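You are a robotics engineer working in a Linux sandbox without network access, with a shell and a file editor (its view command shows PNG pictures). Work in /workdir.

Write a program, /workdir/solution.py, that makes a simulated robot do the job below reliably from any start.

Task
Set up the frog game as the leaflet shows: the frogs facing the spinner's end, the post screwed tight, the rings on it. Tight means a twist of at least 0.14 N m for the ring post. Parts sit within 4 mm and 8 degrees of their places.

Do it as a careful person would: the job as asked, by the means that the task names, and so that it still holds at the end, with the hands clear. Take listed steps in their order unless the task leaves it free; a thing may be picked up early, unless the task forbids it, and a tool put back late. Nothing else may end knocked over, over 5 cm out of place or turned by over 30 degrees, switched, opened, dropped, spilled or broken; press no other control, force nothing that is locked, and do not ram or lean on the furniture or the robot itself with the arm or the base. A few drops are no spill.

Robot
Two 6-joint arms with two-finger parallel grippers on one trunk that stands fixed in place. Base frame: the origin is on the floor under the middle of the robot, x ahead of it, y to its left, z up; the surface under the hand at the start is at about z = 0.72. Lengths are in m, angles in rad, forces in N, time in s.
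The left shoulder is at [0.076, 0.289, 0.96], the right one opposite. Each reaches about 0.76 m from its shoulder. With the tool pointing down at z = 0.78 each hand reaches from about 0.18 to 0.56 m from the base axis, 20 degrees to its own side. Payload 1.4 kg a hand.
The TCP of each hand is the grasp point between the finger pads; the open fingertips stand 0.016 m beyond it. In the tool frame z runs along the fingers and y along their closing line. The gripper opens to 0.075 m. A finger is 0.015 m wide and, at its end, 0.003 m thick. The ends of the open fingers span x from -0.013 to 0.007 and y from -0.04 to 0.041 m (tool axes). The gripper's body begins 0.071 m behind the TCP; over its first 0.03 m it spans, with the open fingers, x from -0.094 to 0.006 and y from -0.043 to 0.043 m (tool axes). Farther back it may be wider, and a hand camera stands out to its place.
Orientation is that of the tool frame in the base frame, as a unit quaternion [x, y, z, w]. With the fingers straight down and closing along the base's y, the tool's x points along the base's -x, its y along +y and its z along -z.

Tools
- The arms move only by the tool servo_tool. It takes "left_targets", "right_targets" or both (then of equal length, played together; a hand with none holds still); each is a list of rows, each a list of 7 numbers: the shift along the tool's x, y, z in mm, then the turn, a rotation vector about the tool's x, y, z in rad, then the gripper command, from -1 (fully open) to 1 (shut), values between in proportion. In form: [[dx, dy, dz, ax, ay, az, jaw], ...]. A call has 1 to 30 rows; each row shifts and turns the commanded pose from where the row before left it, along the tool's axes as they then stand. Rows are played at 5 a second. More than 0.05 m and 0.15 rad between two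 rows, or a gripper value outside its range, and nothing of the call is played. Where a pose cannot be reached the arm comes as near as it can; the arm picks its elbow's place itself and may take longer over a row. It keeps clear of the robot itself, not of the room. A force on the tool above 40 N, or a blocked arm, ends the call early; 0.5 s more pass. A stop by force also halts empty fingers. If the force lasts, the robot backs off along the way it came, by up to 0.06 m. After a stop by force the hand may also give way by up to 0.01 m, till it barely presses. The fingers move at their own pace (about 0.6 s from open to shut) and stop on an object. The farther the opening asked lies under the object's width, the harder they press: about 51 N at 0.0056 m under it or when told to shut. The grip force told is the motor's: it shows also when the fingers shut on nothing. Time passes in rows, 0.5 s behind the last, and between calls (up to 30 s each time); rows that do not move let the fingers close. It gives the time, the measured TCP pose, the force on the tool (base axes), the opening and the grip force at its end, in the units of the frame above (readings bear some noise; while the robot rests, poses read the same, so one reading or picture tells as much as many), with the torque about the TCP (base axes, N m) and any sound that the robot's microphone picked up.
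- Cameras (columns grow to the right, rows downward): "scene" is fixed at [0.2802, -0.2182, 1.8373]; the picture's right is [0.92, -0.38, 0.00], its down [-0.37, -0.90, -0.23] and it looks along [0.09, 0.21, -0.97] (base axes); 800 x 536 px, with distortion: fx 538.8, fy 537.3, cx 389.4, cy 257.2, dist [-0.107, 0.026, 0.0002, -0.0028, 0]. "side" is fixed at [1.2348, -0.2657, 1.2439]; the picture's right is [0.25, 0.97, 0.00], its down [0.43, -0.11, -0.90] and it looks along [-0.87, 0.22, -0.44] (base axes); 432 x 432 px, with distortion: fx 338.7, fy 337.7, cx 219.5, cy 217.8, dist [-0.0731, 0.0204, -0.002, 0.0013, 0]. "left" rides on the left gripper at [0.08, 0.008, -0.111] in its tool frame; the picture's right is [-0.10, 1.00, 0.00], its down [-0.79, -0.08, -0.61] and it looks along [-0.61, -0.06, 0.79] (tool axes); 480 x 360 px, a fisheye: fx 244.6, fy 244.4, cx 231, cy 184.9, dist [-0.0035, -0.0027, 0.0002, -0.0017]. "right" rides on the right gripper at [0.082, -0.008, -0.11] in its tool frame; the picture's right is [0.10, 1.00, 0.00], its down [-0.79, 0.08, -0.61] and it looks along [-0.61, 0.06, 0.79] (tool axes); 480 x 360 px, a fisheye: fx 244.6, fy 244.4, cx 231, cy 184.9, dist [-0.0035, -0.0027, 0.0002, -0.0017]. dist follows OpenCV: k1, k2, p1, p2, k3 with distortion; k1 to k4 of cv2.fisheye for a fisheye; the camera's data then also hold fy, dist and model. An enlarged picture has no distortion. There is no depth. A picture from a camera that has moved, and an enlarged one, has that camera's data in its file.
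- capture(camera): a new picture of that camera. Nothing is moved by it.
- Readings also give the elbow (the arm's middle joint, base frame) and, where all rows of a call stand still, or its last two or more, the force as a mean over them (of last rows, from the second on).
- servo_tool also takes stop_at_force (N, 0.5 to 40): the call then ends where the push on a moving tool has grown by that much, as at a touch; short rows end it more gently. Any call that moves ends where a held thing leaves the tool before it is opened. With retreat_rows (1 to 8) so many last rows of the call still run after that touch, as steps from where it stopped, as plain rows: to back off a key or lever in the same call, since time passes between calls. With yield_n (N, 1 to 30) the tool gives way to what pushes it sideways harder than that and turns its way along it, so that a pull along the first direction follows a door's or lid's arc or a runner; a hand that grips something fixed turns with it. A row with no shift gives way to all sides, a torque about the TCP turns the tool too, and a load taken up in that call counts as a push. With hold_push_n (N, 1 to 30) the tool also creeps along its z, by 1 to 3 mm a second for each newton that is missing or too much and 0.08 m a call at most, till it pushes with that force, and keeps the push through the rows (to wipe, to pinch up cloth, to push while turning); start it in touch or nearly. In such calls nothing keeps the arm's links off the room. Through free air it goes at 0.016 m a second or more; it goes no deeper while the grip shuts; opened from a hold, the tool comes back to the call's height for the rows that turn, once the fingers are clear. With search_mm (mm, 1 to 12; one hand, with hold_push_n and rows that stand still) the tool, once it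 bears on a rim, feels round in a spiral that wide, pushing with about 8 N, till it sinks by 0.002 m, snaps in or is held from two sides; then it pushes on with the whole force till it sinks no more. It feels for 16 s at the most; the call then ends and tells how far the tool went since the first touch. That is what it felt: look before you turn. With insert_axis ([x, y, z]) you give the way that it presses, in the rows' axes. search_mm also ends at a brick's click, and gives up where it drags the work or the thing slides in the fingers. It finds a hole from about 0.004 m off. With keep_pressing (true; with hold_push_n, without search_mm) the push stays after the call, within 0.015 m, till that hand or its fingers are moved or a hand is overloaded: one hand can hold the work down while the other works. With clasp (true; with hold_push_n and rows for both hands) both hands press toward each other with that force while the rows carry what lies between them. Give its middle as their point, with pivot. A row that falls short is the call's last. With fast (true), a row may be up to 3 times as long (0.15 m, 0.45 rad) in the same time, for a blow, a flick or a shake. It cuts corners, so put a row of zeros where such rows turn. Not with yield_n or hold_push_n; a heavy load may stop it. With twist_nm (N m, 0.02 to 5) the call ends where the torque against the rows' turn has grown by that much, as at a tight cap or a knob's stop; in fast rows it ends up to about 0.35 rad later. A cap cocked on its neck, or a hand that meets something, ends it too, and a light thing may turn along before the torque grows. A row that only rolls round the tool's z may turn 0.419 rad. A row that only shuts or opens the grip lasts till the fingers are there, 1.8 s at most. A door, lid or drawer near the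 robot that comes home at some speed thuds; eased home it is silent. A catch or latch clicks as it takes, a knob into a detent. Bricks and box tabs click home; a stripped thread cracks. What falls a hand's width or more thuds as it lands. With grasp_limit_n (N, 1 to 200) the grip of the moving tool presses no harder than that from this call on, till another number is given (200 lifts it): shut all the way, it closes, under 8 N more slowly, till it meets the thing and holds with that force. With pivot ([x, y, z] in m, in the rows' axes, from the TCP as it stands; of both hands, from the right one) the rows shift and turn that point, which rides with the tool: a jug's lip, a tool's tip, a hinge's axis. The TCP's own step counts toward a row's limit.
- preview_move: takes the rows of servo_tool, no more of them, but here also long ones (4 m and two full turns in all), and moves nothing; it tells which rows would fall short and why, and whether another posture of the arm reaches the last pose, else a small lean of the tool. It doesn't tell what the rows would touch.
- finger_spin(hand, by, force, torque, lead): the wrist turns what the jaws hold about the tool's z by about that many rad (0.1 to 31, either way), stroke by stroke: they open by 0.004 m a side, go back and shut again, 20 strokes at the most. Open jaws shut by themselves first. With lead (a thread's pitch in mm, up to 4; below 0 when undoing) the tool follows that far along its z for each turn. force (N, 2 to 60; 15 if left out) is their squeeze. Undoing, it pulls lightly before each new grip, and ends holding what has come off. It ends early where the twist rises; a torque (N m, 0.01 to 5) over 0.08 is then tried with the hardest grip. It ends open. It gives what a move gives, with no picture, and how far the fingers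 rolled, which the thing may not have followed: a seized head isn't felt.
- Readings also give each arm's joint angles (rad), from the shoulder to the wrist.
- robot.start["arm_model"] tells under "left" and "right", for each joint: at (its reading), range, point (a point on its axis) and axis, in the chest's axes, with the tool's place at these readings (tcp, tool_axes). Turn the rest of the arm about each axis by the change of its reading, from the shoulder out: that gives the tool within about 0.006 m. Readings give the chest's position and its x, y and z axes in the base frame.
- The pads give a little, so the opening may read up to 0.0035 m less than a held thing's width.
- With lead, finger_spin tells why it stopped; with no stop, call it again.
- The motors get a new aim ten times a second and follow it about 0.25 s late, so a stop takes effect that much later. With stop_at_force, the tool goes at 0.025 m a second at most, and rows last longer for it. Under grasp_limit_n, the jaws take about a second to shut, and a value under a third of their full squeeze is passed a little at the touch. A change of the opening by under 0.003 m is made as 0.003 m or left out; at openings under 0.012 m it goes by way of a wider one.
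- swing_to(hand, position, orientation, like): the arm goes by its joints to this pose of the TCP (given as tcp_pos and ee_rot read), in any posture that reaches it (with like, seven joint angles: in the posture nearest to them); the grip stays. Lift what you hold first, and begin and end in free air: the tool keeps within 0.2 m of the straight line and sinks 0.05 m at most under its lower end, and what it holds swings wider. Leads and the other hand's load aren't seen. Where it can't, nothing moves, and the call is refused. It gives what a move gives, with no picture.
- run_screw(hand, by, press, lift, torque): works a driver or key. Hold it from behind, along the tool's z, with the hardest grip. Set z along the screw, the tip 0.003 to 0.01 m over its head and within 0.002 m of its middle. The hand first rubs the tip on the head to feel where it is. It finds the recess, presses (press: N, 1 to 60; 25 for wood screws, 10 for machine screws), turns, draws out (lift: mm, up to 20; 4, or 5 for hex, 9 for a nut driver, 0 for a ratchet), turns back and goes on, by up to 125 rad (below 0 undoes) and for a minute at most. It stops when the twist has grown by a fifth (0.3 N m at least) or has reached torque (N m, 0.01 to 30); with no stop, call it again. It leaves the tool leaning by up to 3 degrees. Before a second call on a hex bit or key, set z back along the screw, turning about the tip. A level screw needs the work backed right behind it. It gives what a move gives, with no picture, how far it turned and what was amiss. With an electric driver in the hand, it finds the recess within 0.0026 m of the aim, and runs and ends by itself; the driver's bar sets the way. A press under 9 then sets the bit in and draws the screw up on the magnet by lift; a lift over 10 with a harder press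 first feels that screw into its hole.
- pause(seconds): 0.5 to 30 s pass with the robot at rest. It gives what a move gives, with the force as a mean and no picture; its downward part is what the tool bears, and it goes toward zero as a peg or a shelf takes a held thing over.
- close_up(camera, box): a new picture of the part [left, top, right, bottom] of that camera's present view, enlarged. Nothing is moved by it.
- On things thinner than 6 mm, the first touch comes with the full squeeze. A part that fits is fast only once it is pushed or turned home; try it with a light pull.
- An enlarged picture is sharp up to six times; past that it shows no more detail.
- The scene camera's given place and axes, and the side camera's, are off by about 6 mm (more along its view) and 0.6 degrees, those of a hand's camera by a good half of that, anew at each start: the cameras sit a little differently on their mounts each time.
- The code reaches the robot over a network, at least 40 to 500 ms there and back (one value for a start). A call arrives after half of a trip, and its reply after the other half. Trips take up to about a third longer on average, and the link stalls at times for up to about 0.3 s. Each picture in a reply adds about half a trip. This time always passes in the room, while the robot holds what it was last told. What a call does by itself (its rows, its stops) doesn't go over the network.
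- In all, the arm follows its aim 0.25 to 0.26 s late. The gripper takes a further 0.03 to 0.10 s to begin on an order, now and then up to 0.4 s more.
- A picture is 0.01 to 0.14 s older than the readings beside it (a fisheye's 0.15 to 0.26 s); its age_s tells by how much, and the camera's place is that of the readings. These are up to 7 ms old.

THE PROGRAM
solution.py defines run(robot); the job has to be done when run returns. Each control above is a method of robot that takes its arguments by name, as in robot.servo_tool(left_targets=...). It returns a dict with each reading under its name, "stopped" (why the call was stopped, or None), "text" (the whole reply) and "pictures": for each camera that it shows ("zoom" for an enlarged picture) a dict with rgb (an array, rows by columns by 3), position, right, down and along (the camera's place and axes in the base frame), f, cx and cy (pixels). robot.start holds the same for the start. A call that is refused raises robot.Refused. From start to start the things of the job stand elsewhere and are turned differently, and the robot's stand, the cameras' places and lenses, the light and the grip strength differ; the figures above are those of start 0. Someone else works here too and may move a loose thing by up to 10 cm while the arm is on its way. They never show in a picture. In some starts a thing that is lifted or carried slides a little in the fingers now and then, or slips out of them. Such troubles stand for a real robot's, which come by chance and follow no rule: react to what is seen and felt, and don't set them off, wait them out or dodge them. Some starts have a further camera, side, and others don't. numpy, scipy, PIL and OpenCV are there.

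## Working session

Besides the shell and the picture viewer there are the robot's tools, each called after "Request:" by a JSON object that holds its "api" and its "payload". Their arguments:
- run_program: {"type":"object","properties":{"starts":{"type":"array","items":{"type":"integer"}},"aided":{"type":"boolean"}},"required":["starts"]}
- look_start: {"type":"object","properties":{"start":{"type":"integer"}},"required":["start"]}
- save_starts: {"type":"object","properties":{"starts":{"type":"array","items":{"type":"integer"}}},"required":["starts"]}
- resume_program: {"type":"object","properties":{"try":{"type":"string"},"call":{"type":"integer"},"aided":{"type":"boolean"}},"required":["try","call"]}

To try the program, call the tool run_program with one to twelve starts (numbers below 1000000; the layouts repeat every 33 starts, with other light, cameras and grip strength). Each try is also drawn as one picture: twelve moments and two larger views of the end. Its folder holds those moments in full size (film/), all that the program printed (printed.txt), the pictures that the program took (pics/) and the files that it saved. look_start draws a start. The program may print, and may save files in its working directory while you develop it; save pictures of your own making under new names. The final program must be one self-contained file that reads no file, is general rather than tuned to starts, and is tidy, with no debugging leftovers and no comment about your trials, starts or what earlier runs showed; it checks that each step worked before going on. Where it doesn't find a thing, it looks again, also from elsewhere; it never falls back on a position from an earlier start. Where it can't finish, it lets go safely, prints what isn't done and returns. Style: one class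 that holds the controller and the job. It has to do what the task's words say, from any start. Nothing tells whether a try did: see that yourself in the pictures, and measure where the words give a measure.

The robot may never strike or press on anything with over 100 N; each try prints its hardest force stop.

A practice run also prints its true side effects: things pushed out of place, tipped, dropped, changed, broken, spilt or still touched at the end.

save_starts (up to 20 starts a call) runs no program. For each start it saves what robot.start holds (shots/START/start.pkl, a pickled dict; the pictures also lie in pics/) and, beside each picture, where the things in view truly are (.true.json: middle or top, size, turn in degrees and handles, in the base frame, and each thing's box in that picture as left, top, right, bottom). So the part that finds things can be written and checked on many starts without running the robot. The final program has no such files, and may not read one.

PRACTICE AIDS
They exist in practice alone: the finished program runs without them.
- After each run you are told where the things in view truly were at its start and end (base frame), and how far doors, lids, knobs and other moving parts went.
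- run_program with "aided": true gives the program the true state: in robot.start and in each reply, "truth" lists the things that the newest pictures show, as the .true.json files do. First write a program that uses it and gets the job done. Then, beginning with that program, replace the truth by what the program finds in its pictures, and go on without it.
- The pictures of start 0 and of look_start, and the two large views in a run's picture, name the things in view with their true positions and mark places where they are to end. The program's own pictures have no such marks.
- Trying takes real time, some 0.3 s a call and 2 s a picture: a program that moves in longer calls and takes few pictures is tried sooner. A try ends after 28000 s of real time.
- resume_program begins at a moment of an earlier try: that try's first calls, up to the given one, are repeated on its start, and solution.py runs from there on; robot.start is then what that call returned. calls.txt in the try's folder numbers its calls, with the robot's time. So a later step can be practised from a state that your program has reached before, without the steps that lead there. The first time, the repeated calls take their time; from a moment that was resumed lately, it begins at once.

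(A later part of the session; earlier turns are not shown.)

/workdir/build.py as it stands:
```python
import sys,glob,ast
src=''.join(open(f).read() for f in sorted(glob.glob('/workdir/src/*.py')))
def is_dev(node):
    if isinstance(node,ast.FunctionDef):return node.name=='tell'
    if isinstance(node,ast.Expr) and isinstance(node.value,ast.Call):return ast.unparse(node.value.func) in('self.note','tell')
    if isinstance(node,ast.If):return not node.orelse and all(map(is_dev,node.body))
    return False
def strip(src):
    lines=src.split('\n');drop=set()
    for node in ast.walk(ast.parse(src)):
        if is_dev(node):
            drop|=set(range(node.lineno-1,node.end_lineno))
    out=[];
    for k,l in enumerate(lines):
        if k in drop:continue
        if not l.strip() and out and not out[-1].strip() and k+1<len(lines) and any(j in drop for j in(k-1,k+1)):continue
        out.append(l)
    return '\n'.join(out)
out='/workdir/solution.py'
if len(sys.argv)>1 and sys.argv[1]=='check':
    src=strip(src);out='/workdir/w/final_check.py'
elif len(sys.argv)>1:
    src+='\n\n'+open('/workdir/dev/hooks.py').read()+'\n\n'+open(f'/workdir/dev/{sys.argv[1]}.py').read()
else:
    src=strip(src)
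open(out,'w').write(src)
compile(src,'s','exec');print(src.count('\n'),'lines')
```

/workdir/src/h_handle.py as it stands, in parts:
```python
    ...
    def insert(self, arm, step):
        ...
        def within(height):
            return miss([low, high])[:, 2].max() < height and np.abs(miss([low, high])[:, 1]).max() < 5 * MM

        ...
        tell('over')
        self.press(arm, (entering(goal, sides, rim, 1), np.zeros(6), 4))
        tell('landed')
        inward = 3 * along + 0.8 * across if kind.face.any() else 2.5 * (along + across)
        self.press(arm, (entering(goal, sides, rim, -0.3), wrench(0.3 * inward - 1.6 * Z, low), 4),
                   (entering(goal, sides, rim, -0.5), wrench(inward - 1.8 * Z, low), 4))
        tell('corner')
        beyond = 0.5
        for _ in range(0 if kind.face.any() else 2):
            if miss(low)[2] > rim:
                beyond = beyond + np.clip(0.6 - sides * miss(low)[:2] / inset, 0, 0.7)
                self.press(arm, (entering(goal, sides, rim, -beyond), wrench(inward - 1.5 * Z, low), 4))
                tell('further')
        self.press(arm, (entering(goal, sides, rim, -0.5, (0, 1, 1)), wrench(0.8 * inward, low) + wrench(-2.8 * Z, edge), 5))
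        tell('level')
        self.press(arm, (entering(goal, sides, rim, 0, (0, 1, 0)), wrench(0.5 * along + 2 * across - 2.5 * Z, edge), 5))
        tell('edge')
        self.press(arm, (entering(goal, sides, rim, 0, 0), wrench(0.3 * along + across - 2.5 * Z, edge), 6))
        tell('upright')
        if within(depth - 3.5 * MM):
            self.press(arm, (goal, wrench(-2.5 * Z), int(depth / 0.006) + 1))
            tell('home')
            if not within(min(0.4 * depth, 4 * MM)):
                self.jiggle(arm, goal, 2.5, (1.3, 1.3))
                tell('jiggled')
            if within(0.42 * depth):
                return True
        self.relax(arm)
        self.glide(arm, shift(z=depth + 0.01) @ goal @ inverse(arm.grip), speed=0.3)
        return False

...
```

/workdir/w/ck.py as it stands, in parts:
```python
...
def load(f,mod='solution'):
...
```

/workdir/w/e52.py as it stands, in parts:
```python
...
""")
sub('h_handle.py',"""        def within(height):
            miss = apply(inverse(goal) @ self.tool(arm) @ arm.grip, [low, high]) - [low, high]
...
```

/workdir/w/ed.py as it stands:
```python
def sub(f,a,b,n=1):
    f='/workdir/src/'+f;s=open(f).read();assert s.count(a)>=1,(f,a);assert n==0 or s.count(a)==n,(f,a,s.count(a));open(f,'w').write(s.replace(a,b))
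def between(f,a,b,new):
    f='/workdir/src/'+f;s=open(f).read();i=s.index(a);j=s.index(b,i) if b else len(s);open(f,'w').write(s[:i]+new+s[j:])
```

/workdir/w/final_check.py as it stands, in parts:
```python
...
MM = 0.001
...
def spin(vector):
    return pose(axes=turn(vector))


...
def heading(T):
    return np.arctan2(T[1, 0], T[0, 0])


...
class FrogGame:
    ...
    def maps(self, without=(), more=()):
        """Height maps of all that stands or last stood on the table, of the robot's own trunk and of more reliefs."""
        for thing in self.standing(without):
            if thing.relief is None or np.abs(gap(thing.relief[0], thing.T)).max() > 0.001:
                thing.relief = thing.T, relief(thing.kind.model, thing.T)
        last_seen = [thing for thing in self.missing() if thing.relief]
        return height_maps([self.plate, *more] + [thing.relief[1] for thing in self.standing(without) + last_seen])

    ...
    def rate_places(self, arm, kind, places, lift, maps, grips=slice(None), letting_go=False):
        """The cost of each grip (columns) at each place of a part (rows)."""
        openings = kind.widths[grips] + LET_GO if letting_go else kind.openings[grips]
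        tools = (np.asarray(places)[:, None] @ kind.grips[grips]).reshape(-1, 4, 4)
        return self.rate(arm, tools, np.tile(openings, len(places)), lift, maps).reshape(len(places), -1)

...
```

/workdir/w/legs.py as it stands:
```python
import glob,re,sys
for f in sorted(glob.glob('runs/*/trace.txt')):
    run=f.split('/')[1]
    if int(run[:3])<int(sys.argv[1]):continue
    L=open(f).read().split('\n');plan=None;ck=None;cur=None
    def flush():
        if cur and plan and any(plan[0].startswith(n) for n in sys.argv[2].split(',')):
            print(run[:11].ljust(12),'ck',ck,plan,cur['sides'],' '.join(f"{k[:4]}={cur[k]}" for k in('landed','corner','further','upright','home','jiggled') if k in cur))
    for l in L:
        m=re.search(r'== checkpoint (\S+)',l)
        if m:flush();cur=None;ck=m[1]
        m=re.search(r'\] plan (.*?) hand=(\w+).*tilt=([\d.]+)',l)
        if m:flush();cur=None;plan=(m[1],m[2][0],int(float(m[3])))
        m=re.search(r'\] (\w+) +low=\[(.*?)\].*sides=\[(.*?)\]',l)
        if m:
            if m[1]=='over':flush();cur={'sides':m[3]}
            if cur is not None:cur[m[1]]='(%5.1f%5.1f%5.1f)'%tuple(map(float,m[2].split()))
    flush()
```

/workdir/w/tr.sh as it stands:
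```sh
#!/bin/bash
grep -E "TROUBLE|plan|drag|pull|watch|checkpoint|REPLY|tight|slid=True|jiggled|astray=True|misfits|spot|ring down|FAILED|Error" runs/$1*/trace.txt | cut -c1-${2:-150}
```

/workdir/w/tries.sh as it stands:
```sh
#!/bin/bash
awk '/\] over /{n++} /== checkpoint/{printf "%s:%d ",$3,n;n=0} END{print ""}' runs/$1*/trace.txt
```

View /workdir/runs/052_start15/film.png

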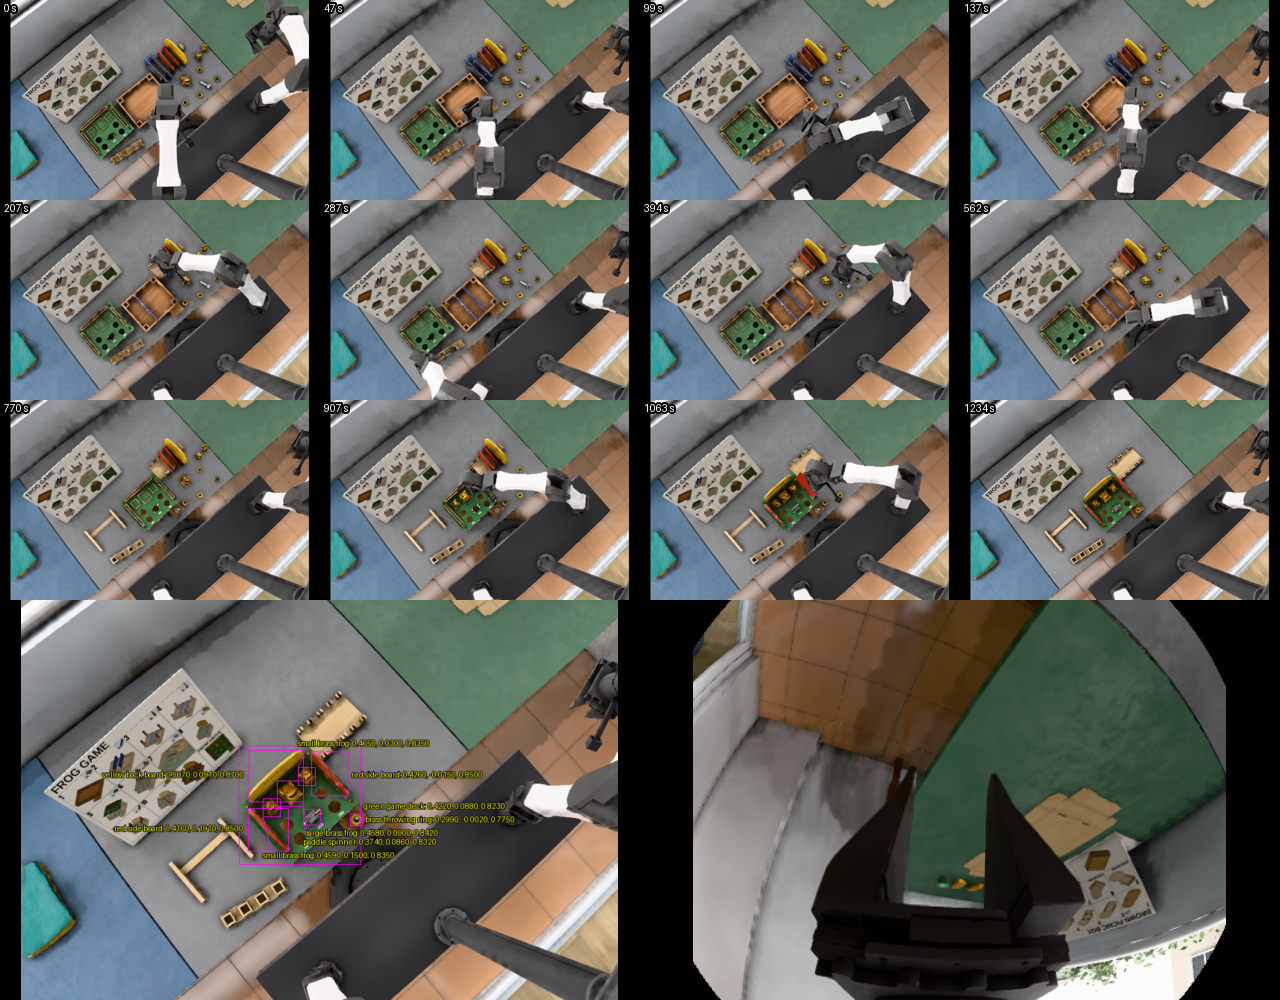

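```bash
cd /workdir; for r in 049 050 051 052; do echo == $r; grep -E "stroke|tighten|\] turn" runs/$r*/trace.txt | cut -c1-100; done; awk '/== checkpoint 8 /{p=1} /== checkpoint 9 /{p=0} p' runs/052*/trace.txt | cut -c1-150
```

```text
== 049
[284 588s] stroke total=1.7 M=0.11 first=-0.6 last=1.7
[288 600s] stroke total=4.0 M=-0.03 first=-0.6 last=1.7
[292 611s] stroke total=6.3 M=0.03 first=-0.6 last=1.7
[296 622s] stroke total=8.6 M=0.04 first=-0.6 last=1.7
[300 634s] stroke total=10.9 M=0.06 first=-0.6 last=1.7
[304 646s] stroke total=13.2 M=0.04 first=-0.6 last=1.7
[308 657s] stroke total=15.5 M=0.01 first=-0.6 last=1.7
[312 669s] stroke total=17.8 M=0.05 first=-0.6 last=1.7
[316 680s] stroke total=20.1 M=0.32 first=-0.6 last=1.7
[320 692s] stroke total=22.4 M=0.28 first=-0.6 last=1.7
[323 695s] turn sup=0.83 n=222 sh=1.00 yaw=28.52
[330 708s] tighten angle=0.02 M=0.26 w=22.8
[331 709s] tighten angle=0.04 M=0.32 w=22.8
== 050
[246 539s] stroke total=1.2 M=0.09 first=-0.1 last=1.2
[250 548s] stroke total=2.5 M=0.05 first=-0.1 last=1.2
[254 556s] stroke total=3.8 M=0.08 first=-0.1 last=1.2
[258 564s] stroke total=5.1 M=0.1 first=-0.1 last=1.2
[262 572s] stroke total=6.4 M=0.07 first=-0.1 last=1.2
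[266 581s] stroke total=7.7 M=0.1 first=-0.1 last=1.2
[270 589s] stroke total=9.0 M=0.06 first=-0.1 last=1.2
[274 597s] stroke total=10.3 M=0.08 first=-0.1 last=1.2
[278 605s] stroke total=11.6 M=0.08 first=-0.1 last=1.2
[282 614s] stroke total=12.9 M=0.08 first=-0.1 last=1.2
[286 622s] stroke total=14.2 M=0.06 first=-0.1 last=1.2
[290 630s] stroke total=15.5 M=0.07 first=-0.1 last=1.2
[294 639s] stroke total=16.8 M=0.07 first=-0.1 last=1.2
[298 647s] stroke total=18.1 M=0.09 first=-0.1 last=1.2
[302 655s] stroke total=19.4 M=0.26 first=-0.1 last=1.2
[306 663s] stroke total=20.7 M=0.32 first=-0.1 last=1.2
[309 666s] turn sup=0.84 n=222 sh=1.00 yaw=29.5
[315 678s] tighten angle=0.02 M=0.24 w=22.7
[316 679s] tighten angle=0.04 M=0.31 w=22.7
== 051
[292 610s] stroke total=1.7 M=0.06 first=-0.4 last=1.7
[296 621s] stroke total=3.8 M=0.07 first=-0.4 last=1.7
[300 631s] stroke total=5.9 M=0.06 first=-0.4 last=1.7
[304 642s] stroke total=8.0 M=0.04 first=-0.4 last=1.7
[308 652s] stroke total=10.1 M=0.09 first=-0.4 last=1.7
[312 663s] stroke total=12.2 M=0.04 first=-0.4 last=1.7
[316 674s] stroke total=14.3 M=0.06 first=-0.4 last=1.7
[320 684s] stroke total=16.4 M=0.1 first=-0.4 last=1.7
[324 696s] stroke total=18.5 M=0.08 first=-0.4 last=1.7
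[328 706s] stroke total=20.6 M=0.2 first=-0.4 last=1.7
[332 717s] stroke total=22.7 M=0.19 first=-0.4 last=1.7
[335 720s] turn sup=0.84 n=200 sh=1.00 yaw=31.08
[341 730s] tighten angle=0.02 M=0.3 w=22.4
== 052
[226 484s] stroke total=1.7 M=0.06 first=-0.5 last=1.7
[230 494s] stroke total=3.9 M=0.03 first=-0.5 last=1.7
[234 505s] stroke total=6.1 M=0.05 first=-0.5 last=1.7
[238 515s] stroke total=8.3 M=0.04 first=-0.5 last=1.7
[242 526s] stroke total=10.5 M=0.1 first=-0.5 last=1.7
[246 536s] stroke total=12.7 M=0.04 first=-0.5 last=1.7
[250 547s] stroke total=14.9 M=0.07 first=-0.5 last=1.7
[254 557s] stroke total=17.1 M=0.02 first=-0.5 last=1.7
[258 567s] stroke total=19.3 M=0.3 first=-0.5 last=1.7
[262 578s] stroke total=21.5 M=0.29 first=-0.5 last=1.7
[265 581s] turn sup=0.83 n=222 sh=1.00 yaw=34.46
[271 591s] tighten angle=0.02 M=0.34 w=22.8
== checkpoint 8 call 291 cpu 127
[291 628s] plan large frog hand=left cost=1.68 rest=False tilt=34.0 rough=False
[293 633s] locate large frog sup=0.85 n=356 sh=1.00 off=[-1.86  5.12 -0.04  0.03 -0.07  0.3 ]
[299 641s] at grip miss=[ 1.32  1.09  0.63 -0.06  0.03  0.01]
[300 642s] shut width=43.3 force=56.8 miss=[ 1.68  1.3   0.46 -0.06  0.16  0.03]
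[303 648s] held large frog sup=0.59 n=325 sh=0.98 off=[ 0.58 -2.11  1.85  0.17 -0.11  0.6 ] slid=False
[303 648s] locate deck sup=0.83 n=844 sh=0.65 off=[-0.11  1.37  0.5   0.3   0.08  0.29]
[305 651s] held large frog sup=0.67 n=319 sh=0.96 off=[ 0.5  -1.37  1.36  0.19 -0.09  0.34] slid=False
[305 651s] locate deck sup=0.81 n=811 sh=0.63 off=[ 0.38 -0.74  0.19  0.19  0.1  -0.03]
[306 653s] over     low=[-4.7  -4.91  9.16] high=[-4.59 -5.01 12.37] rot=[ 3.09 -4.18  0.24] sides=[-1 -1]
[307 654s] landed   low=[-5.31 -3.43  1.97] high=[-5.2  -3.43  5.11] rot=[ 2.86 -4.09  0.1 ] sides=[-1 -1]
[308 657s] corner   low=[2.07 2.07 0.81] high=[2.16 2.27 3.65] rot=[ 2.9  -3.7  -0.16] sides=[-1 -1]
[309 658s] level    low=[2.35 2.28 0.67] high=[2.35 2.71 0.68] rot=[ 2.82 -0.03 -0.56] sides=[-1 -1]
[310 660s] edge     low=[-0.38  1.53  1.27] high=[-0.38  1.9   1.28] rot=[ 2.64 -0.03 -0.48] sides=[-1 -1]
[311 662s] upright  low=[0.26 0.41 2.51] high=[0.26 0.53 2.46] rot=[ 0.2   0.07 -0.15] sides=[-1 -1]
[315 666s] held large frog sup=0.72 n=320 sh=0.97 off=[ 0.43 -2.71  2.07 -0.09  0.04  0.28] slid=False
[315 666s] locate deck sup=0.85 n=858 sh=0.66 off=[-1.29 -0.55 -1.55  0.03  0.1  -0.19]
[316 669s] over     low=[-4.33 -4.51  9.16] high=[-4.22 -4.41 12.31] rot=[-3.04 -4.1   0.02] sides=[-1  1]
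[317 670s] landed   low=[-4.07 -3.66  4.45] high=[-3.97 -3.77  7.45] rot=[-3.03 -3.91 -0.25] sides=[-1  1]
[318 673s] corner   low=[0.45 2.2  3.87] high=[0.57 2.17 7.2 ] rot=[-2.91 -4.34 -0.15] sides=[-1  1]
[319 674s] further  low=[0.59 3.74 4.37] high=[0.71 3.59 7.69] rot=[-2.71 -4.33 -0.3 ] sides=[-1  1]
[320 676s] further  low=[1.09 3.97 4.52] high=[1.24 3.74 8.08] rot=[-2.32 -4.64 -0.39] sides=[-1  1]
[321 677s] level    low=[1.74 2.98 4.85] high=[1.74 3.12 4.93] rot=[-2.58 -0.11  0.18] sides=[-1  1]
[322 679s] edge     low=[-0.84  2.53  5.47] high=[-0.84  2.49  5.53] rot=[-2.38 -0.08 -0.06] sides=[-1  1]
[323 681s] upright  low=[0.24 3.04 6.01] high=[0.24 2.95 6.12] rot=[ 0.55 -0.14 -0.11] sides=[-1  1]
[327 685s] held large frog sup=0.62 n=326 sh=0.98 off=[ 0.56 -1.81  1.54  0.15 -0.08  0.38] slid=False
[327 685s] locate deck sup=0.84 n=836 sh=0.65 off=[ 0.6   2.13  0.5   0.29  0.09 -0.04]
[329 693s] locate deck sup=0.87 n=695 sh=0.50 off=[-2.27 -0.33  1.21  0.47  0.31 -0.28]
[329 693s] watch sup=0.88 n=147 sh=0.37 off=[ 0.2  -1.53  0.54 -0.22  0.13  0.88]
[331 703s] over     low=[-3.73 -3.14  8.54] high=[-3.63 -3.03 11.52] rot=[2.71 3.89 0.06] sides=[ 1 -1]
[332 704s] landed   low=[-4.41 -4.32  2.53] high=[-4.3  -4.36  5.64] rot=[ 2.85  4.05 -0.16] sides=[ 1 -1]
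[333 707s] corner   low=[6.08 1.21 1.69] high=[6.15 1.1  4.21] rot=[ 3.29  3.28 -0.24] sides=[ 1 -1]
[334 708s] further  low=[5.94 3.58 1.61] high=[6.02 3.37 4.29] rot=[ 2.96  3.48 -0.37] sides=[ 1 -1]
[335 709s] further  low=[5.99 3.63 1.61] high=[6.07 3.42 4.29] rot=[ 2.96  3.48 -0.37] sides=[ 1 -1]
[336 711s] level    low=[4.99 4.13 1.87] high=[5.   3.92 1.49] rot=[ 2.6  -0.5  -0.27] sides=[ 1 -1]
[337 713s] edge     low=[1.64 2.98 0.72] high=[1.64 2.83 0.62] rot=[ 2.7  -0.13 -0.19] sides=[ 1 -1]
[338 714s] upright  low=[1.57 3.07 2.55] high=[1.58 2.72 2.45] rot=[-0.03 -0.13 -0.45] sides=[ 1 -1]
[342 719s] held large frog sup=0.73 n=320 sh=0.96 off=[-0.49  0.01  0.3   0.06  0.01 -0.13] slid=False
[342 719s] locate deck sup=0.85 n=841 sh=0.64 off=[ 1.77 -1.61 -0.12  0.26  0.11 -0.12]
[344 725s] locate deck sup=0.88 n=758 sh=0.53 off=[ 0.4  -0.98 -0.1   0.19 -0.29 -0.21]
[344 725s] watch sup=0.85 n=136 sh=0.36 off=[-0.01  0.6  -0.62  0.6   0.05 -0.02]
[346 732s] over     low=[-4.11 -4.51  8.51] high=[-3.99 -4.48 11.8 ] rot=[-2.94  4.29  0.06] sides=[1 1]
[347 733s] landed   low=[-3.19 -3.58  2.38] high=[-3.08 -3.49  5.46] rot=[-3.13  4.01 -0.01] sides=[1 1]
[348 736s] corner   low=[0.65 2.48 3.1 ] high=[0.77 2.49 6.31] rot=[-2.85  4.18  0.09] sides=[1 1]
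[349 737s] further  low=[0.64 2.9  2.82] high=[0.77 2.87 6.25] rot=[-3.14  4.48  0.16] sides=[1 1]
[350 738s] further  low=[1.07 2.99 2.68] high=[1.23 2.95 6.39] rot=[-3.04  4.84  0.17] sides=[1 1]
[351 740s] level    low=[2.46 3.58 3.8 ] high=[2.46 3.85 3.95] rot=[-2.84  0.19 -0.34] sides=[1 1]
[352 742s] edge     low=[-0.7   3.56  3.58] high=[-0.7   3.44  3.57] rot=[-2.49 -0.02  0.16] sides=[1 1]
[353 743s] upright  low=[1.11 1.41 4.14] high=[1.11 1.46 4.07] rot=[ 0.18 -0.1  -0.07] sides=[1 1]
[366 763s] locate large frog sup=0.79 n=406 sh=1.00 off=[-0.35 -3.5   0.67 -0.06  0.05  0.98]
[366 763s] plan large frog hand=right cost=2.32 rest=False tilt=42.0 rough=False
[369 774s] locate large frog sup=0.87 n=353 sh=1.00 off=[ 3.15 -1.28 -1.05 -0.09 -0.73 -0.65]
[371 777s] at grip miss=[ 0.53 -0.32  0.31  0.2  -0.13  0.05]
[372 779s] shut width=43.3 force=56.0 miss=[ 0.31 -0.35  0.49  0.2  -0.1   0.31]
[375 785s] held large frog sup=0.70 n=316 sh=0.96 off=[-0.02 -1.04  0.74  0.01  0.08 -0.09] slid=False
[375 785s] locate deck sup=0.77 n=788 sh=0.62 off=[ 0.82 -0.39  0.99  0.03 -0.18 -0.64]
[377 789s] locate deck sup=0.83 n=658 sh=0.44 off=[ 1.07  0.87  1.04  0.3  -0.13  0.44]
[377 789s] watch sup=0.67 n=151 sh=0.41 off=[ 0.1  -0.34  0.07  0.59 -0.46  0.13]
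[380 796s] held large frog sup=0.73 n=317 sh=0.96 off=[-0.14  0.77 -0.03 -0.22  0.36 -0.02] slid=False
[380 796s] locate deck sup=0.76 n=764 sh=0.61 off=[ 0.67  0.59  0.64 -0.01 -0.17 -0.2 ]
[383 800s] over     low=[-4.56 -3.61  9.87] high=[-4.45 -3.74 12.91] rot=[ 2.85  3.96 -0.27] sides=[ 1 -1]
[384 802s] landed   low=[-4.86 -5.01  2.68] high=[-4.74 -4.98  5.92] rot=[ 3.3   4.22 -0.09] sides=[ 1 -1]
[385 804s] corner   low=[ 2.4   1.61 -0.88] high=[2.48 1.84 1.72] rot=[2.91 3.39 0.22] sides=[ 1 -1]
[386 806s] level    low=[ 2.31  2.64 -0.45] high=[ 2.31  2.86 -0.68] rot=[ 2.82 -0.28  0.3 ] sides=[ 1 -1]
[387 807s] edge     low=[-0.9   2.68 -0.44] high=[-0.9   2.86 -0.76] rot=[ 2.52 -0.41  0.25] sides=[ 1 -1]
[388 809s] upright  low=[0.09 1.16 0.78] high=[0.09 1.11 0.66] rot=[ 0.39 -0.15 -0.06] sides=[ 1 -1]
[389 810s] home     low=[-0.79  0.12  0.86] high=[-0.79  0.05  0.95] rot=[ 0.14  0.11 -0.09] sides=[ 1 -1]
[392 813s] locate deck sup=0.94 n=351 sh=0.27 off=[-1.23 -1.32  0.99  0.15 -0.13  0.38]
[392 813s] inspect sup=0.88 n=315 sh=0.89 off=[-0.17  1.09 -0.53  0.2  -0.18 -0.37]
[392 813s]   other sup=0.88 n=316 sh=0.89 off=[-0.18  1.29 -0.54  0.48 -0.17 -0.42] z=[1.24 0.39 0.68] astray=False
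```

```bash
cd /workdir; cat > w/e53.py <<'E'
from ed import *
sub('h_handle.py',"for _ in range(0 if kind.face.any() else 2):","for _ in range(2 if kind.name == 'leg' else 0):")
sub('h_handle.py',"if within(depth - 3.5 * MM):","if within(max(depth - 3.5 * MM, 3.5 * MM)):")
sub('h_handle.py',"if within(0.42 * depth):","if within(max(0.42 * depth, 3.2 * MM)):")
E
cd w && python3 e53.py; cd ..; python3 build.py p3
```

```text
2409 lines
```

Request:
{"api": "run_program", "payload": {"starts": [16]}}

```text
start 16: the program ran to its end; ended at 1263 s after 621 calls; force stops 0; side effects: none; picture: runs/053_start16/film.png
truly, at the start (base frame, m): green game deck middle [0.498, 0.307, 0.76], turned -91.0 degrees; blue lane divider middle [0.597, -0.127, 0.748], turned -14.0 degrees; red side board middle [0.579, -0.201, 0.763], turned -14.0 degrees; blue lane divider middle [0.588, -0.164, 0.748], turned -14.0 degrees; red side board middle [0.569, -0.238, 0.763], turned -14.0 degrees; yellow back board middle [0.56, -0.274, 0.783], turned -14.0 degrees; game leg middle [0.327, 0.402, 0.77], turned -86.0 degrees; game leg middle [0.33, 0.35, 0.77], turned -86.0 degrees; game leg middle [0.334, 0.298, 0.77], turned -86.0 degrees; game leg middle [0.338, 0.246, 0.77], turned -86.0 degrees; large brass frog middle [0.359, -0.171, 0.749], turned -172.0 degrees; small brass frog middle [0.431, -0.181, 0.742], turned -168.0 degrees; small brass frog middle [0.263, -0.075, 0.742], turned -140.0 degrees; paddle spinner middle [0.403, -0.257, 0.73], turned 109.0 degrees; brass throwing ring middle [0.287, -0.211, 0.724], turned 1.0 degrees; brass throwing ring middle [0.294, -0.257, 0.724], turned 7.0 degrees
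truly, at the end (base frame, m): green game deck middle [0.454, 0.05, 0.823], turned -90.0 degrees; blue lane divider middle [0.454, 0.018, 0.752], turned 0.0 degrees; red side board middle [0.453, -0.053, 0.85], turned 0.0 degrees; blue lane divider middle [0.455, 0.082, 0.752], turned 0.0 degrees; red side board middle [0.454, 0.153, 0.85], turned 0.0 degrees; yellow back board middle [0.539, 0.05, 0.87], turned 90.0 degrees; game leg middle [0.538, 0.153, 0.775], turned 180.0 degrees; game leg middle [0.371, -0.053, 0.775], turned 90.0 degrees; game leg middle [0.372, 0.153, 0.775], turned -90.0 degrees; game leg middle [0.537, -0.053, 0.775], turned 180.0 degrees; large brass frog middle [0.49, 0.05, 0.842], turned -90.0 degrees; small brass frog middle [0.493, -0.011, 0.835], turned -91.0 degrees; small brass frog middle [0.494, 0.11, 0.835], turned -89.0 degrees; paddle spinner middle [0.406, 0.049, 0.832], turned 90.0 degrees; brass throwing ring middle [0.327, -0.034, 0.748], turned 64.0 degrees; brass throwing ring middle [0.326, -0.034, 0.757], turned -152.0 degrees
DONE
```

```bash
cd /workdir; w/tries.sh 053; w/tr.sh 053 | grep -vE "checkpoint|drag pull|spot|misfits"; python3 w/legs.py 53 leg; grep tighten runs/053*/trace.txt | tail -3; grep -E "inspect" runs/053*/trace.txt | cut -c1-110 | tail -6
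```

```text
-1:0 0:0 1:2 2:1 3:1 4:3 5:1 6:1 7:2 8:1 9:1 10:1 11:1 12:1 13:1 14:1 15:1 16:1 17:1 18:1 19:1 
[33 86s] plan divider hand=right cost=1.86 rest=False tilt=34.0 rough=False
[59 133s] watch sup=0.94 n=244 sh=0.89 off=[ 0.09  0.32  0.24  0.67 -0.51 -0.26]
[71 157s] plan divider hand=right cost=1.77 rest=False tilt=34.0 rough=False
[93 200s] plan leg hand=left cost=1.57 rest=False tilt=26.0 rough=False
[113 239s] plan leg hand=right cost=2.79 rest=False tilt=50.0 rough=False
[154 314s] watch sup=0.88 n=29 sh=0.11 off=[ 0.    2.87 -2.29  3.16 -0.03 -0.22]
[168 340s] plan leg hand=left cost=1.49 rest=False tilt=18.0 rough=False
[187 381s] plan leg hand=left cost=0.68 rest=False tilt=2.0 rough=False
[206 414s] plan post hand=right cost=5.51 rest=True tilt=47.5 rough=False
[223 457s] plan post hand=right cost=0.74 rest=False tilt=0.0 rough=False
[236 488s] jiggled  off=[ 0.47  2.49  8.34  0.58 -0.08 -0.01]
[288 614s] TROUBLE the post could not be taken on its stud 
[310 657s] tighten angle=0.02 M=0.27 w=22.6
[311 658s] tighten angle=0.04 M=0.44 w=22.9
[313 662s] plan deck hand=left cost=1.32 rest=False tilt=18.0 rough=False
[334 703s] plan large frog hand=right cost=5.31 rest=True tilt=6.0 rough=False
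[347 735s] plan large frog hand=left cost=1.99 rest=False tilt=34.0 rough=False
[369 777s] plan small frog hand=right cost=5.38 rest=True tilt=14.0 rough=False
[383 813s] plan small frog hand=left cost=2.16 rest=False tilt=26.0 rough=False
[403 853s] plan small frog hand=right cost=5.75 rest=True tilt=2.0 rough=False
[420 888s] plan small frog hand=right cost=2.14 rest=False tilt=26.0 rough=False
[444 931s] plan spinner hand=right cost=1.89 rest=False tilt=30.0 rough=False
[462 961s] plan back board hand=right cost=3.49 rest=False tilt=58.0 rough=False
[484 1005s] plan side board hand=right cost=2.81 rest=False tilt=50.0 rough=False
[507 1051s] plan side board hand=right cost=1.46 rest=False tilt=26.0 rough=False
[528 1091s] plan ring hand=right cost=1.33 rest=False tilt=8.0 rough=False
[544 1121s] ring down=-8.0 left=24.0
[548 1125s] plan ring hand=right cost=1.33 rest=False tilt=8.0 rough=False
[567 1162s] ring down=-10.0 left=14.0
[571 1167s] plan ring hand=right cost=1.33 rest=False tilt=8.0 rough=False
[590 1204s] ring down=-2.0 left=12.0
[594 1208s] plan ring hand=right cost=1.36 rest=False tilt=8.0 rough=False
[613 1248s] ring down=-6.0 left=0.0
[617 1252s]   other sup=0.81 n=122 sh=0.82 off=[  0.69   7.39  15.87   4.31  -0.11 -13.68] z=[ 7.3   0.69 15.91] astray=True
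053_start16  ck 2 ('leg', 'l', 26) -1 -1 land=( -4.8 -4.1 25.3) corn=(  2.1  0.4 20.9) upri=(  1.3  0.7 17.4) home=(  1.6  0.3 -1.2)
053_start16  ck 3 ('leg', 'r', 50)  1 -1 land=( -4.4 -6.2 27.7) corn=(  1.7  1.5 24.6) furt=(  1.8  5.1 23.1) upri=(  1.0  5.2 16.0)
053_start16  ck 3 ('leg', 'r', 50) 1 1 land=( -3.8 -4.5 26.7) corn=( -1.5 -1.8 26.5) furt=(  0.2 -1.4 26.3) upri=(  1.1 -3.7 25.8)
053_start16  ck 3 ('leg', 'r', 50) -1 -1 land=( -3.8 -5.6 28.2) corn=(  2.2  1.3 25.9) furt=(  2.2  4.7 24.2) upri=( -0.6  4.3 17.3) home=( -0.7  3.3  0.4)
053_start16  ck 4 ('leg', 'l', 18) -1 -1 land=( -4.3 -2.6 25.1) corn=(  2.0  2.9 20.6) upri=(  2.5  2.2 16.3) home=(  1.4  2.0 -1.0)
053_start16  ck 5 ('leg', 'l', 2) -1 -1 land=( -4.8 -4.1 24.5) corn=(  3.1  2.3 21.6) upri=(  2.5  3.1 18.5) home=(  1.4  0.8 -1.8)
[310 657s] tighten angle=0.02 M=0.27 w=22.6
[311 658s] tighten angle=0.04 M=0.44 w=22.9
[528 1091s] inspect sup=1.00 n=140 sh=0.67 off=[-0.23 -0.12  0.1  -0.33 -0.16 -0.41]
[548 1125s] inspect sup=0.89 n=48 sh=0.33 off=[-0.92  1.46  0.35 -0.08  0.16  0.  ]
[571 1167s] inspect sup=0.83 n=80 sh=0.55 off=[-0.67  0.28  0.43 -0.11  0.08  0.  ]
[594 1208s] inspect sup=0.82 n=106 sh=0.73 off=[-0.47  0.72  0.81  0.09  0.06 -0.  ]
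[617 1252s] inspect sup=0.77 n=112 sh=0.77 off=[-0.93  1.79  0.61  0.16  0.2   0.  ]
[619 1256s] inspect sup=0.80 n=114 sh=0.78 off=[-0.72  1.64  0.37  0.2   0.01 -0.  ]
```

```bash
cd /workdir; awk '/== checkpoint 6 /{p=1} /== checkpoint 7 /{p=0} p' runs/053*/trace.txt | tail -52 | cut -c1-150;  awk '/== checkpoint 0 /{p=1} /== checkpoint 1 /{p=0} p' runs/053*/trace.txt | cut -c1-150
```

```text
== checkpoint 6 call 206 cpu 63
[206 414s] plan post hand=right cost=5.51 rest=True tilt=47.5 rough=False
[209 433s] locate post sup=0.95 n=199 sh=1.00 off=[-0.88  3.34 -2.95  0.07  0.2   0.73]
[215 441s] at grip miss=[-2.15  0.52  0.31 -0.   -0.43  0.08]
[216 442s] shut width=10.2 force=53.4 miss=[-2.23  0.25  0.29  0.12 -0.45  0.1 ]
[219 451s] held post sup=0.93 n=63 sh=0.39 off=[-0.37 -0.14  2.26  0.13 -0.58 -0.1 ] slid=False
[223 457s] plan post hand=right cost=0.74 rest=False tilt=0.0 rough=False
[225 460s] locate post sup=0.89 n=200 sh=1.00 off=[-1.62 -0.36 -1.29  0.11  0.85  0.27]
[228 465s] at grip miss=[ 0.06 -0.41  0.25  0.26  0.19 -0.17]
[229 466s] shut width=10.2 force=53.0 miss=[-0.48 -0.44  0.43  0.34 -0.1   0.11]
[233 478s] held post sup=0.77 n=155 sh=0.78 off=[-0.61 -0.59 -0.36 -0.08  0.16  0.01] slid=False
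[233 478s] locate tray sup=0.83 n=232 sh=0.24 off=[-1.68 -2.21 -0.09  0.07  0.07 -0.12]
[234 480s] over     off=[ 0.64  1.03 15.49  0.09  0.17 -0.01]
[235 482s] landed   off=[ 0.77  0.12  8.07  0.13 -0.1  -0.12]
[236 488s] jiggled  off=[ 0.47  2.49  8.34  0.58 -0.08 -0.01]
[237 490s] home     off=[ 0.4   2.84  7.63  0.69 -0.12 -0.12]
[241 494s] held post sup=0.78 n=155 sh=0.78 off=[-0.68 -0.55 -0.53 -0.01  0.21 -0.  ] slid=False
[241 494s] locate tray sup=0.82 n=233 sh=0.24 off=[-0.93 -0.41 -0.31  0.04  0.11  0.05]
[242 497s] over     off=[ 0.23 -0.75 14.25  0.01 -0.11 -0.16]
[243 499s] landed   off=[-0.7  -1.77  2.94 -0.03  0.11 -0.03]
[244 500s] home     off=[-0.1  -1.2   0.51 -0.26  0.18 -0.1 ]
[245 504s] stroke total=1.7 M=0.08 first=-0.4 last=1.7
[249 515s] stroke total=3.8 M=0.08 first=-0.4 last=1.7
[253 525s] stroke total=5.9 M=0.09 first=-0.4 last=1.7
[257 536s] stroke total=8.0 M=0.04 first=-0.4 last=1.7
[261 547s] stroke total=10.1 M=0.05 first=-0.4 last=1.7
[265 557s] stroke total=12.2 M=0.09 first=-0.4 last=1.7
[269 568s] stroke total=14.3 M=0.06 first=-0.4 last=1.7
[273 579s] stroke total=16.4 M=0.11 first=-0.4 last=1.7
[277 590s] stroke total=18.5 M=0.13 first=-0.4 last=1.7
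[281 600s] stroke total=20.6 M=0.29 first=-0.4 last=1.7
[285 611s] stroke total=22.7 M=0.3 first=-0.4 last=1.7
[288 614s] turn sup=0.81 n=222 sh=1.00 yaw=30.55
[288 614s] TROUBLE the post could not be taken on its stud 
[291 621s] locate post sup=0.83 n=200 sh=1.00 off=[-0.85 -1.6  -1.37 -0.51  0.55 -0.72]
[294 626s] at grip miss=[ 0.16 -0.2   0.22 -0.08  0.04 -0.19]
[295 627s] shut width=10.5 force=53.1 miss=[-0.34  0.25  0.25 -0.26  0.01 -0.14]
[296 631s] stroke total=2.0 M=0.31 first=-0.2 last=2.0
[300 642s] stroke total=4.2 M=0.3 first=-0.2 last=2.0
[303 645s] turn sup=0.85 n=200 sh=1.00 yaw=30.25
[305 650s] locate post sup=0.84 n=221 sh=1.00 off=[ 0.14 -0.09 -1.42  0.3   0.47 -0.61]
[308 655s] at grip miss=[-0.11 -1.01 -0.52  0.13  0.07  0.07]
[309 656s] shut width=22.6 force=53.2 miss=[ 0.18 -0.11  0.36  0.06 -0.06  0.07]
[310 657s] tighten angle=0.02 M=0.27 w=22.6
[311 658s] tighten angle=0.04 M=0.44 w=22.9
== checkpoint 0 call 33 cpu 32
[33 86s] plan divider hand=right cost=1.86 rest=False tilt=34.0 rough=False
[35 92s] locate divider sup=0.98 n=237 sh=0.93 off=[-1.35 -3.18 -0.22 -0.21  0.36 -0.24]
[37 96s] edge-on sup=0.87 n=201 sh=0.93 off=[ 0.84  0.52  0.82 -0.48  0.12 -0.02]
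[42 103s] at grip miss=[ 0.46 -0.04  1.02 -0.   -0.03  0.04]
[43 104s] shut width=5.0 force=53.6 miss=[ 1.36  1.08  0.86  0.09 -0.08 -0.09]
[46 110s] held divider sup=0.65 n=125 sh=0.74 off=[-0.1  -0.25  0.24 -0.53  0.06 -0.16] slid=False
[46 110s] locate tray sup=0.87 n=500 sh=0.53 off=[ 1.17  1.3  -0.28 -0.25 -0.17 -0.47]
[48 114s] over     low=[-4.13 -2.1  30.98] high=[-4.07 -3.92 35.56] rot=[19.97 -1.33  0.82] sides=[-1 -1]
[49 115s] landed   low=[-5.1  -2.85 24.96] high=[-4.99 -4.82 30.8 ] rot=[20.12 -1.71  0.94] sides=[-1 -1]
[50 117s] corner   low=[-2.52 -2.11 22.62] high=[-2.34 -3.44 30.46] rot=[20.68 -2.37  0.86] sides=[-1 -1]
[51 119s] level    low=[-2.78 -1.19 22.8 ] high=[-2.76 -1.91 25.39] rot=[20.37 -0.77  0.37] sides=[-1 -1]
[52 121s] edge     low=[-4.54 -0.11 23.17] high=[-4.52  0.63 25.88] rot=[20.05 -0.88 -0.08] sides=[-1 -1]
[53 123s] upright  low=[-4.65  1.67 23.2 ] high=[-4.63  2.23 26.13] rot=[-0.03 -0.92 -0.18] sides=[-1 -1]
[57 128s] held divider sup=0.62 n=127 sh=0.73 off=[ 0.53 -0.05  0.15 -0.36 -0.37 -0.11] slid=False
[57 128s] locate tray sup=0.87 n=549 sh=0.59 off=[-0.82 -0.5   0.45 -0.26 -0.1   0.12]
[59 133s] locate tray sup=0.91 n=603 sh=0.60 off=[ 0.25 -1.42  0.01 -0.04  0.16  0.25]
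[59 133s] watch sup=0.94 n=244 sh=0.89 off=[ 0.09  0.32  0.24  0.67 -0.51 -0.26]
[61 139s] over     low=[-4.93 -2.38 30.58] high=[-4.83 -4.34 36.3 ] rot=[20.04  1.67 -0.93] sides=[ 1 -1]
[62 141s] landed   low=[-3.89 -2.05 22.99] high=[-3.8  -3.98 28.47] rot=[19.8  1.6 -0.9] sides=[ 1 -1]
[63 143s] corner   low=[-0.69  0.28 21.74] high=[-0.58 -0.35 28.08] rot=[19.56  1.94 -0.54] sides=[ 1 -1]
[64 145s] level    low=[-0.48 -0.43 21.95] high=[-0.48 -1.4  22.69] rot=[19.48  0.18 -0.34] sides=[ 1 -1]
[65 147s] edge     low=[-0.57  0.17 21.24] high=[-0.57 -0.35 21.53] rot=[19.42  0.06 -0.18] sides=[ 1 -1]
[66 148s] upright  low=[-2.5   0.77 14.3 ] high=[-2.48  0.68 17.12] rot=[-0.2   0.89 -0.03] sides=[ 1 -1]
[67 150s] home     low=[-1.37 -0.19 -1.23] high=[-1.37 -0.46 -0.54] rot=[-0.08  0.22 -0.08] sides=[ 1 -1]
[71 157s] locate tray sup=0.88 n=272 sh=0.31 off=[-0.33 -1.83 -0.03 -0.13  0.08  0.63]
[71 157s] inspect sup=0.90 n=213 sh=0.84 off=[ 0.44  0.11 -0.19 -0.1  -0.15 -0.17]
[71 157s]   other sup=0.81 n=204 sh=0.80 off=[-12.22  -0.94   1.76   0.18  -1.01  -0.71] z=[0.45 0.39 0.43] astray=False
```

```bash
cd /workdir; cat w/ck.py; ls runs/053*/ck*; cat w/full.py
```

```text
"""load a checkpoint offline"""
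import sys,os,pickle,glob
import numpy as np
def load(f,mod='solution'):
    sys.path.insert(0,'/workdir')
    cwd=os.getcwd();os.makedirs('/tmp/ck',exist_ok=True);os.chdir('/tmp/ck')
    S=__import__(mod);os.chdir(cwd)
    g=S.FrogGame.__new__(S.FrogGame);g.kinds=S.make_kinds()
    u=S._U(open(f,'rb'));u.kinds=g.kinds;n,tag,st=u.load();vars(g).update(st);g.plate=S.relief(S.trunk_shape(),np.eye(4))
    g.guard=S.height_maps([S.relief(S.trunk_shape(),S.shift(x=-0.002,z=0.010))],0.0)
    for t in g.things:t.relief=None
    if abs(g.tray.T[2,3]-S.TABLE)<0.001:
        for t in g.things:
            if t.placed:t.T=S.shift(z=0.002)@t.T
        for a in g.arms:a.base=S.shift(z=0.002)@a.base
    g.note=lambda *a,**k:None
    return S,g
runs/053_start16/ck_0033_-1_85.90.pkl
runs/053_start16/ck_0033_0_85.90.pkl
runs/053_start16/ck_0071_1_156.90.pkl
runs/053_start16/ck_0093_2_200.00.pkl
runs/053_start16/ck_0113_3_239.10.pkl
runs/053_start16/ck_0168_4_339.80.pkl
runs/053_start16/ck_0187_5_381.30.pkl
runs/053_start16/ck_0206_6_413.90.pkl
runs/053_start16/ck_0313_7_661.70.pkl
runs/053_start16/ck_0334_8_702.70.pkl
runs/053_start16/ck_0369_9_776.70.pkl
runs/053_start16/ck_0403_10_852.60.pkl
runs/053_start16/ck_0444_11_930.80.pkl
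runs/053_start16/ck_0462_12_960.60.pkl
runs/053_start16/ck_0484_13_1004.60.pkl
runs/053_start16/ck_0507_14_1051.30.pkl
runs/053_start16/ck_0528_15_1091.20.pkl
runs/053_start16/ck_0548_16_1125.30.pkl
runs/053_start16/ck_0571_17_1167.10.pkl
runs/053_start16/ck_0594_18_1208.30.pkl
runs/053_start16/ck_0619_19_1255.50.pkl
from stress import *
def tilt(p):return np.degrees(np.arccos(-(p.thing.T@p.thing.kind.grips[p.grip])[2,2]))
def full(s):
    t0=time.time();g.home=g.tray.T;out=[f'{(g.tray.T[:2,3]*1e3).round()}'];bad=0
    for k in range(4):
        p=g.plan_drag()
        if p is None:break
        g.tray.T=dragged(g.tray.T,p.point,p.way);out.append(f"DRAG{p.arm.hand[0]}{np.linalg.norm(p.way)*1e3:.0f}")
    if k:out.append(f'{((g.tray.T-g.home)[:2,3]*1e3).round()} {np.degrees(gap(g.home,g.tray.T)[5]):.0f}')
    for i,row in enumerate(STEPS):
        for _ in range(5 if not g.deck.placed else 0):
            p=g.plan_rescue()
            if p is None:break
            out.append(f'RESCUE {p.thing.kind.name}');p.thing.T=p.rest
        step=g.make_step(*row);txt='';loose=g.loose(row[0])
        if not loose:continue
        for k in range(4):
            plan=min((g.plan(t,step) for t in loose),key=lambda p:p.cost)
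            if not np.isfinite(plan.cost):
                maps=g.maps([plan.thing]);bad+=1
                txt+='['+''.join(a.hand[0] for a,p in zip(g.arms,g.rate_picks(plan.thing,maps)) if np.isfinite(p).any())+''.join(a.hand[0].upper() for a,p in zip(g.arms,g.rate_step(step,maps)) if np.isfinite(p).any())+f' {(apply(plan.thing.T,step.kind.middle)[:2]*1e3).round()}]';break
            txt+=f"{plan.arm.hand[0]}{plan.cost:.0f}/{tilt(plan):.0f}"+'R'*int(step.kind.costs[plan.grip]>=ROUGH)
            if plan.rest is None:break
            plan.thing.T=plan.rest;txt+='>';loose=[plan.thing]
        if plan.cost>4.5 or 'R' in txt or '-v' in sys.argv:out.append(row[0][:2]+':'+txt)
        plan.thing.T=step.base.T@step.seat;plan.thing.placed=True
    print(s,'BAD' if bad else 'ok',f'{time.time()-t0:.0f}s',' '.join(out),flush=True)
if __name__=='__main__':
    for s in eval(sys.argv[2]):
        rng=np.random.default_rng(s)
        for a in g.arms:a.offsets=rng.normal(0,1,6)*[0.005,0.01,0.005,0.05,0.02,0.05]
        (world if sys.argv[1]=='real' else random_world)(s);full(s)
```

```bash
cd /workdir; cat > w/foot.py <<'E'
from ck import *
for run in ('049','050','051','052','053'):
    S,g=load(glob.glob(f'/workdir/runs/{run}*/ck_*_7_*.pkl')[0])
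    post=[t for t in g.things if t.kind.name=='post'][0]
    grips=np.flatnonzero(post.kind.widths==24*S.MM);maps=g.maps([post])
    print(run,post.T[:3,3].round(3),np.degrees(S.heading(post.T))%60,len(grips))
    for dyaw in (-4,0,4):
      for sweep in (0.4,0.25,0.12):
        places=[post.T@S.spin(S.Z*(dyaw*S.DEG-a)) for a in np.linspace(0,sweep,3)]
        c=np.array([g.rate_places(a,post.kind,places,S.HOVER,maps,grips).max(0) for a in g.arms])
        print('  ',dyaw,sweep,np.isfinite(c).sum(1),np.sort(c.ravel())[:5].round(1))
E
cd w; OMP_NUM_THREADS=1 python3 foot.py; cat stress.py
```

```text
049 [0.32 0.01 0.73] 27.69726025400425 30
   -4 0.4 [0 0] [inf inf inf inf inf]
   -4 0.25 [0 0] [inf inf inf inf inf]
   -4 0.12 [0 0] [inf inf inf inf inf]
   0 0.4 [0 0] [inf inf inf inf inf]
   0 0.25 [0 0] [inf inf inf inf inf]
   0 0.12 [0 0] [inf inf inf inf inf]
   4 0.4 [0 0] [inf inf inf inf inf]
   4 0.25 [0 0] [inf inf inf inf inf]
   4 0.12 [0 0] [inf inf inf inf inf]
050 [0.32 0.12 0.73] 29.228964491203854 30
   -4 0.4 [2 3] [1.6 2.3 2.9 2.9 3.4]
   -4 0.25 [3 3] [1.6 2.3 2.9 2.9 3.1]
   -4 0.12 [3 3] [1.6 2.3 2.9 2.9 3. ]
   0 0.4 [1 2] [2.9 3.3 3.8 inf inf]
   0 0.25 [2 2] [2.9 3.1 3.5 3.8 inf]
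   0 0.12 [2 2] [2.9 3.1 3.5 3.8 inf]
   4 0.4 [2 0] [3.  3.1 inf inf inf]
   4 0.25 [2 0] [3.  3.1 inf inf inf]
   4 0.12 [2 0] [3.  3.1 inf inf inf]
051 [ 0.4  -0.06  0.73] 30.867199286160513 30
   -4 0.4 [2 1] [3.2 3.2 5.8 inf inf]
   -4 0.25 [2 2] [3.1 3.2 3.7 5.8 inf]
   -4 0.12 [2 5] [3.  3.1 3.1 3.2 3.2]
   0 0.4 [1 1] [3.1 3.2 inf inf inf]
   0 0.25 [1 4] [3.1 3.1 3.2 3.3 3.5]
   0 0.12 [1 5] [3.  3.1 3.1 3.2 3.2]
   4 0.4 [0 1] [3.7 inf inf inf inf]
   4 0.25 [0 4] [3.  3.1 3.2 3.4 inf]
   4 0.12 [0 4] [3.  3.1 3.2 3.3 inf]
052 [ 0.29 -0.    0.73] 33.757438904990735 30
   -4 0.4 [0 0] [inf inf inf inf inf]
   -4 0.25 [0 2] [3.2 3.6 inf inf inf]
   -4 0.12 [1 3] [3.  3.  3.2 3.3 inf]
   0 0.4 [0 0] [inf inf inf inf inf]
   0 0.25 [1 1] [3.  3.2 inf inf inf]
   0 0.12 [2 2] [3.  3.  3.1 3.1 inf]
   4 0.4 [0 1] [3.2 inf inf inf inf]
   4 0.25 [0 2] [3.  3.2 inf inf inf]
   4 0.12 [1 3] [2.9 3.  3.1 3.2 inf]
053 [ 0.31 -0.04  0.73] 29.698296467560652 30
   -4 0.4 [0 0] [inf inf inf inf inf]
   -4 0.25 [0 4] [2.9 3.  3.2 3.4 inf]
   -4 0.12 [0 4] [2.9 3.  3.1 3.3 inf]
   0 0.4 [0 3] [2.9 3.  3.2 inf inf]
   0 0.25 [0 4] [2.9 3.  3.1 3.3 inf]
   0 0.12 [0 4] [2.9 3.  3.1 3.2 inf]
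   4 0.4 [0 4] [2.9 3.  3.2 3.4 inf]
   4 0.25 [0 4] [2.9 3.  3.1 3.3 inf]
   4 0.12 [0 4] [2.9 3.  3.1 3.2 inf]
"""random layouts like the observed ones"""
from plan import *
from scipy.spatial import cKDTree
def dense(t):
    pts=[]
    for h in t.kind.model.hulls:
        c=cv2.convexHull((apply(t.T,h)[:,:2]*1e3).astype(np.float32))[:,0]
        for a,b in zip(c,np.roll(c,1,0)):pts+=list(np.linspace(a,b,int(np.linalg.norm(a-b)/3)+2))
    return np.array(pts)
LOOSE=['large frog','small frog','small frog','post','spinner']+['ring']*4
def random_world(seed):
    rng=np.random.default_rng(seed);s=seed%12
    g.things=[];[g.add(n,T) for n,T in W[s] if n not in LOOSE]
    g.tray=g.things[0];g.deck=g.things[1];g.tray.T=shift(z=0.722-g.tray.T[2,3])@g.tray.T
    c=np.array([rng.uniform(0.41,0.575),rng.uniform(-0.01,0.165)]);d=c-g.tray.T[:2,3]
    for t in g.things:t.T=shift(*d)@t.T
    D=np.concatenate([dense(t) for t in g.things]);maps=g.maps()
    for n in LOOSE:
        k=g.kinds[n]
        while True:
            p=c+[rng.uniform(-0.19,0.2),rng.uniform(-0.48,-0.05)]
            if np.linalg.norm(p-(0.076,-0.289))>0.65 or p[0]<0.22:continue
            T=pose((*p,TABLE))@spin(Z*rng.uniform(0,7))@shift(*-apply(k.rests[0],k.middle)[:2])@k.rests[0]
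            t=Record(kind=k,T=T);e=dense(t)
            if cKDTree(D).query(e)[0].min()>21 and headroom(maps,np.r_[p,TABLE+0.001])[0]>0:break
        g.add(n,T);D=np.r_[D,e]
    g.mark_mat()
if __name__=='__main__':
    for s in eval(sys.argv[1]):
        random_world(s);out=[]
        for t in g.things:
            if t.kind.name in LOOSE:
                maps=g.maps([t])
                c=min((g.rate_places(a,t.kind,[t.T],HOVER,maps)+t.kind.costs).min() for a in g.arms)
                if c>5.5:out.append(f'{t.kind.name} {c:.1f} {(apply(t.T,t.kind.middle)[:2]*1e3).round()}')
        print(s,(g.tray.T[:2,3]*1e3).round(),out,flush=True)
```

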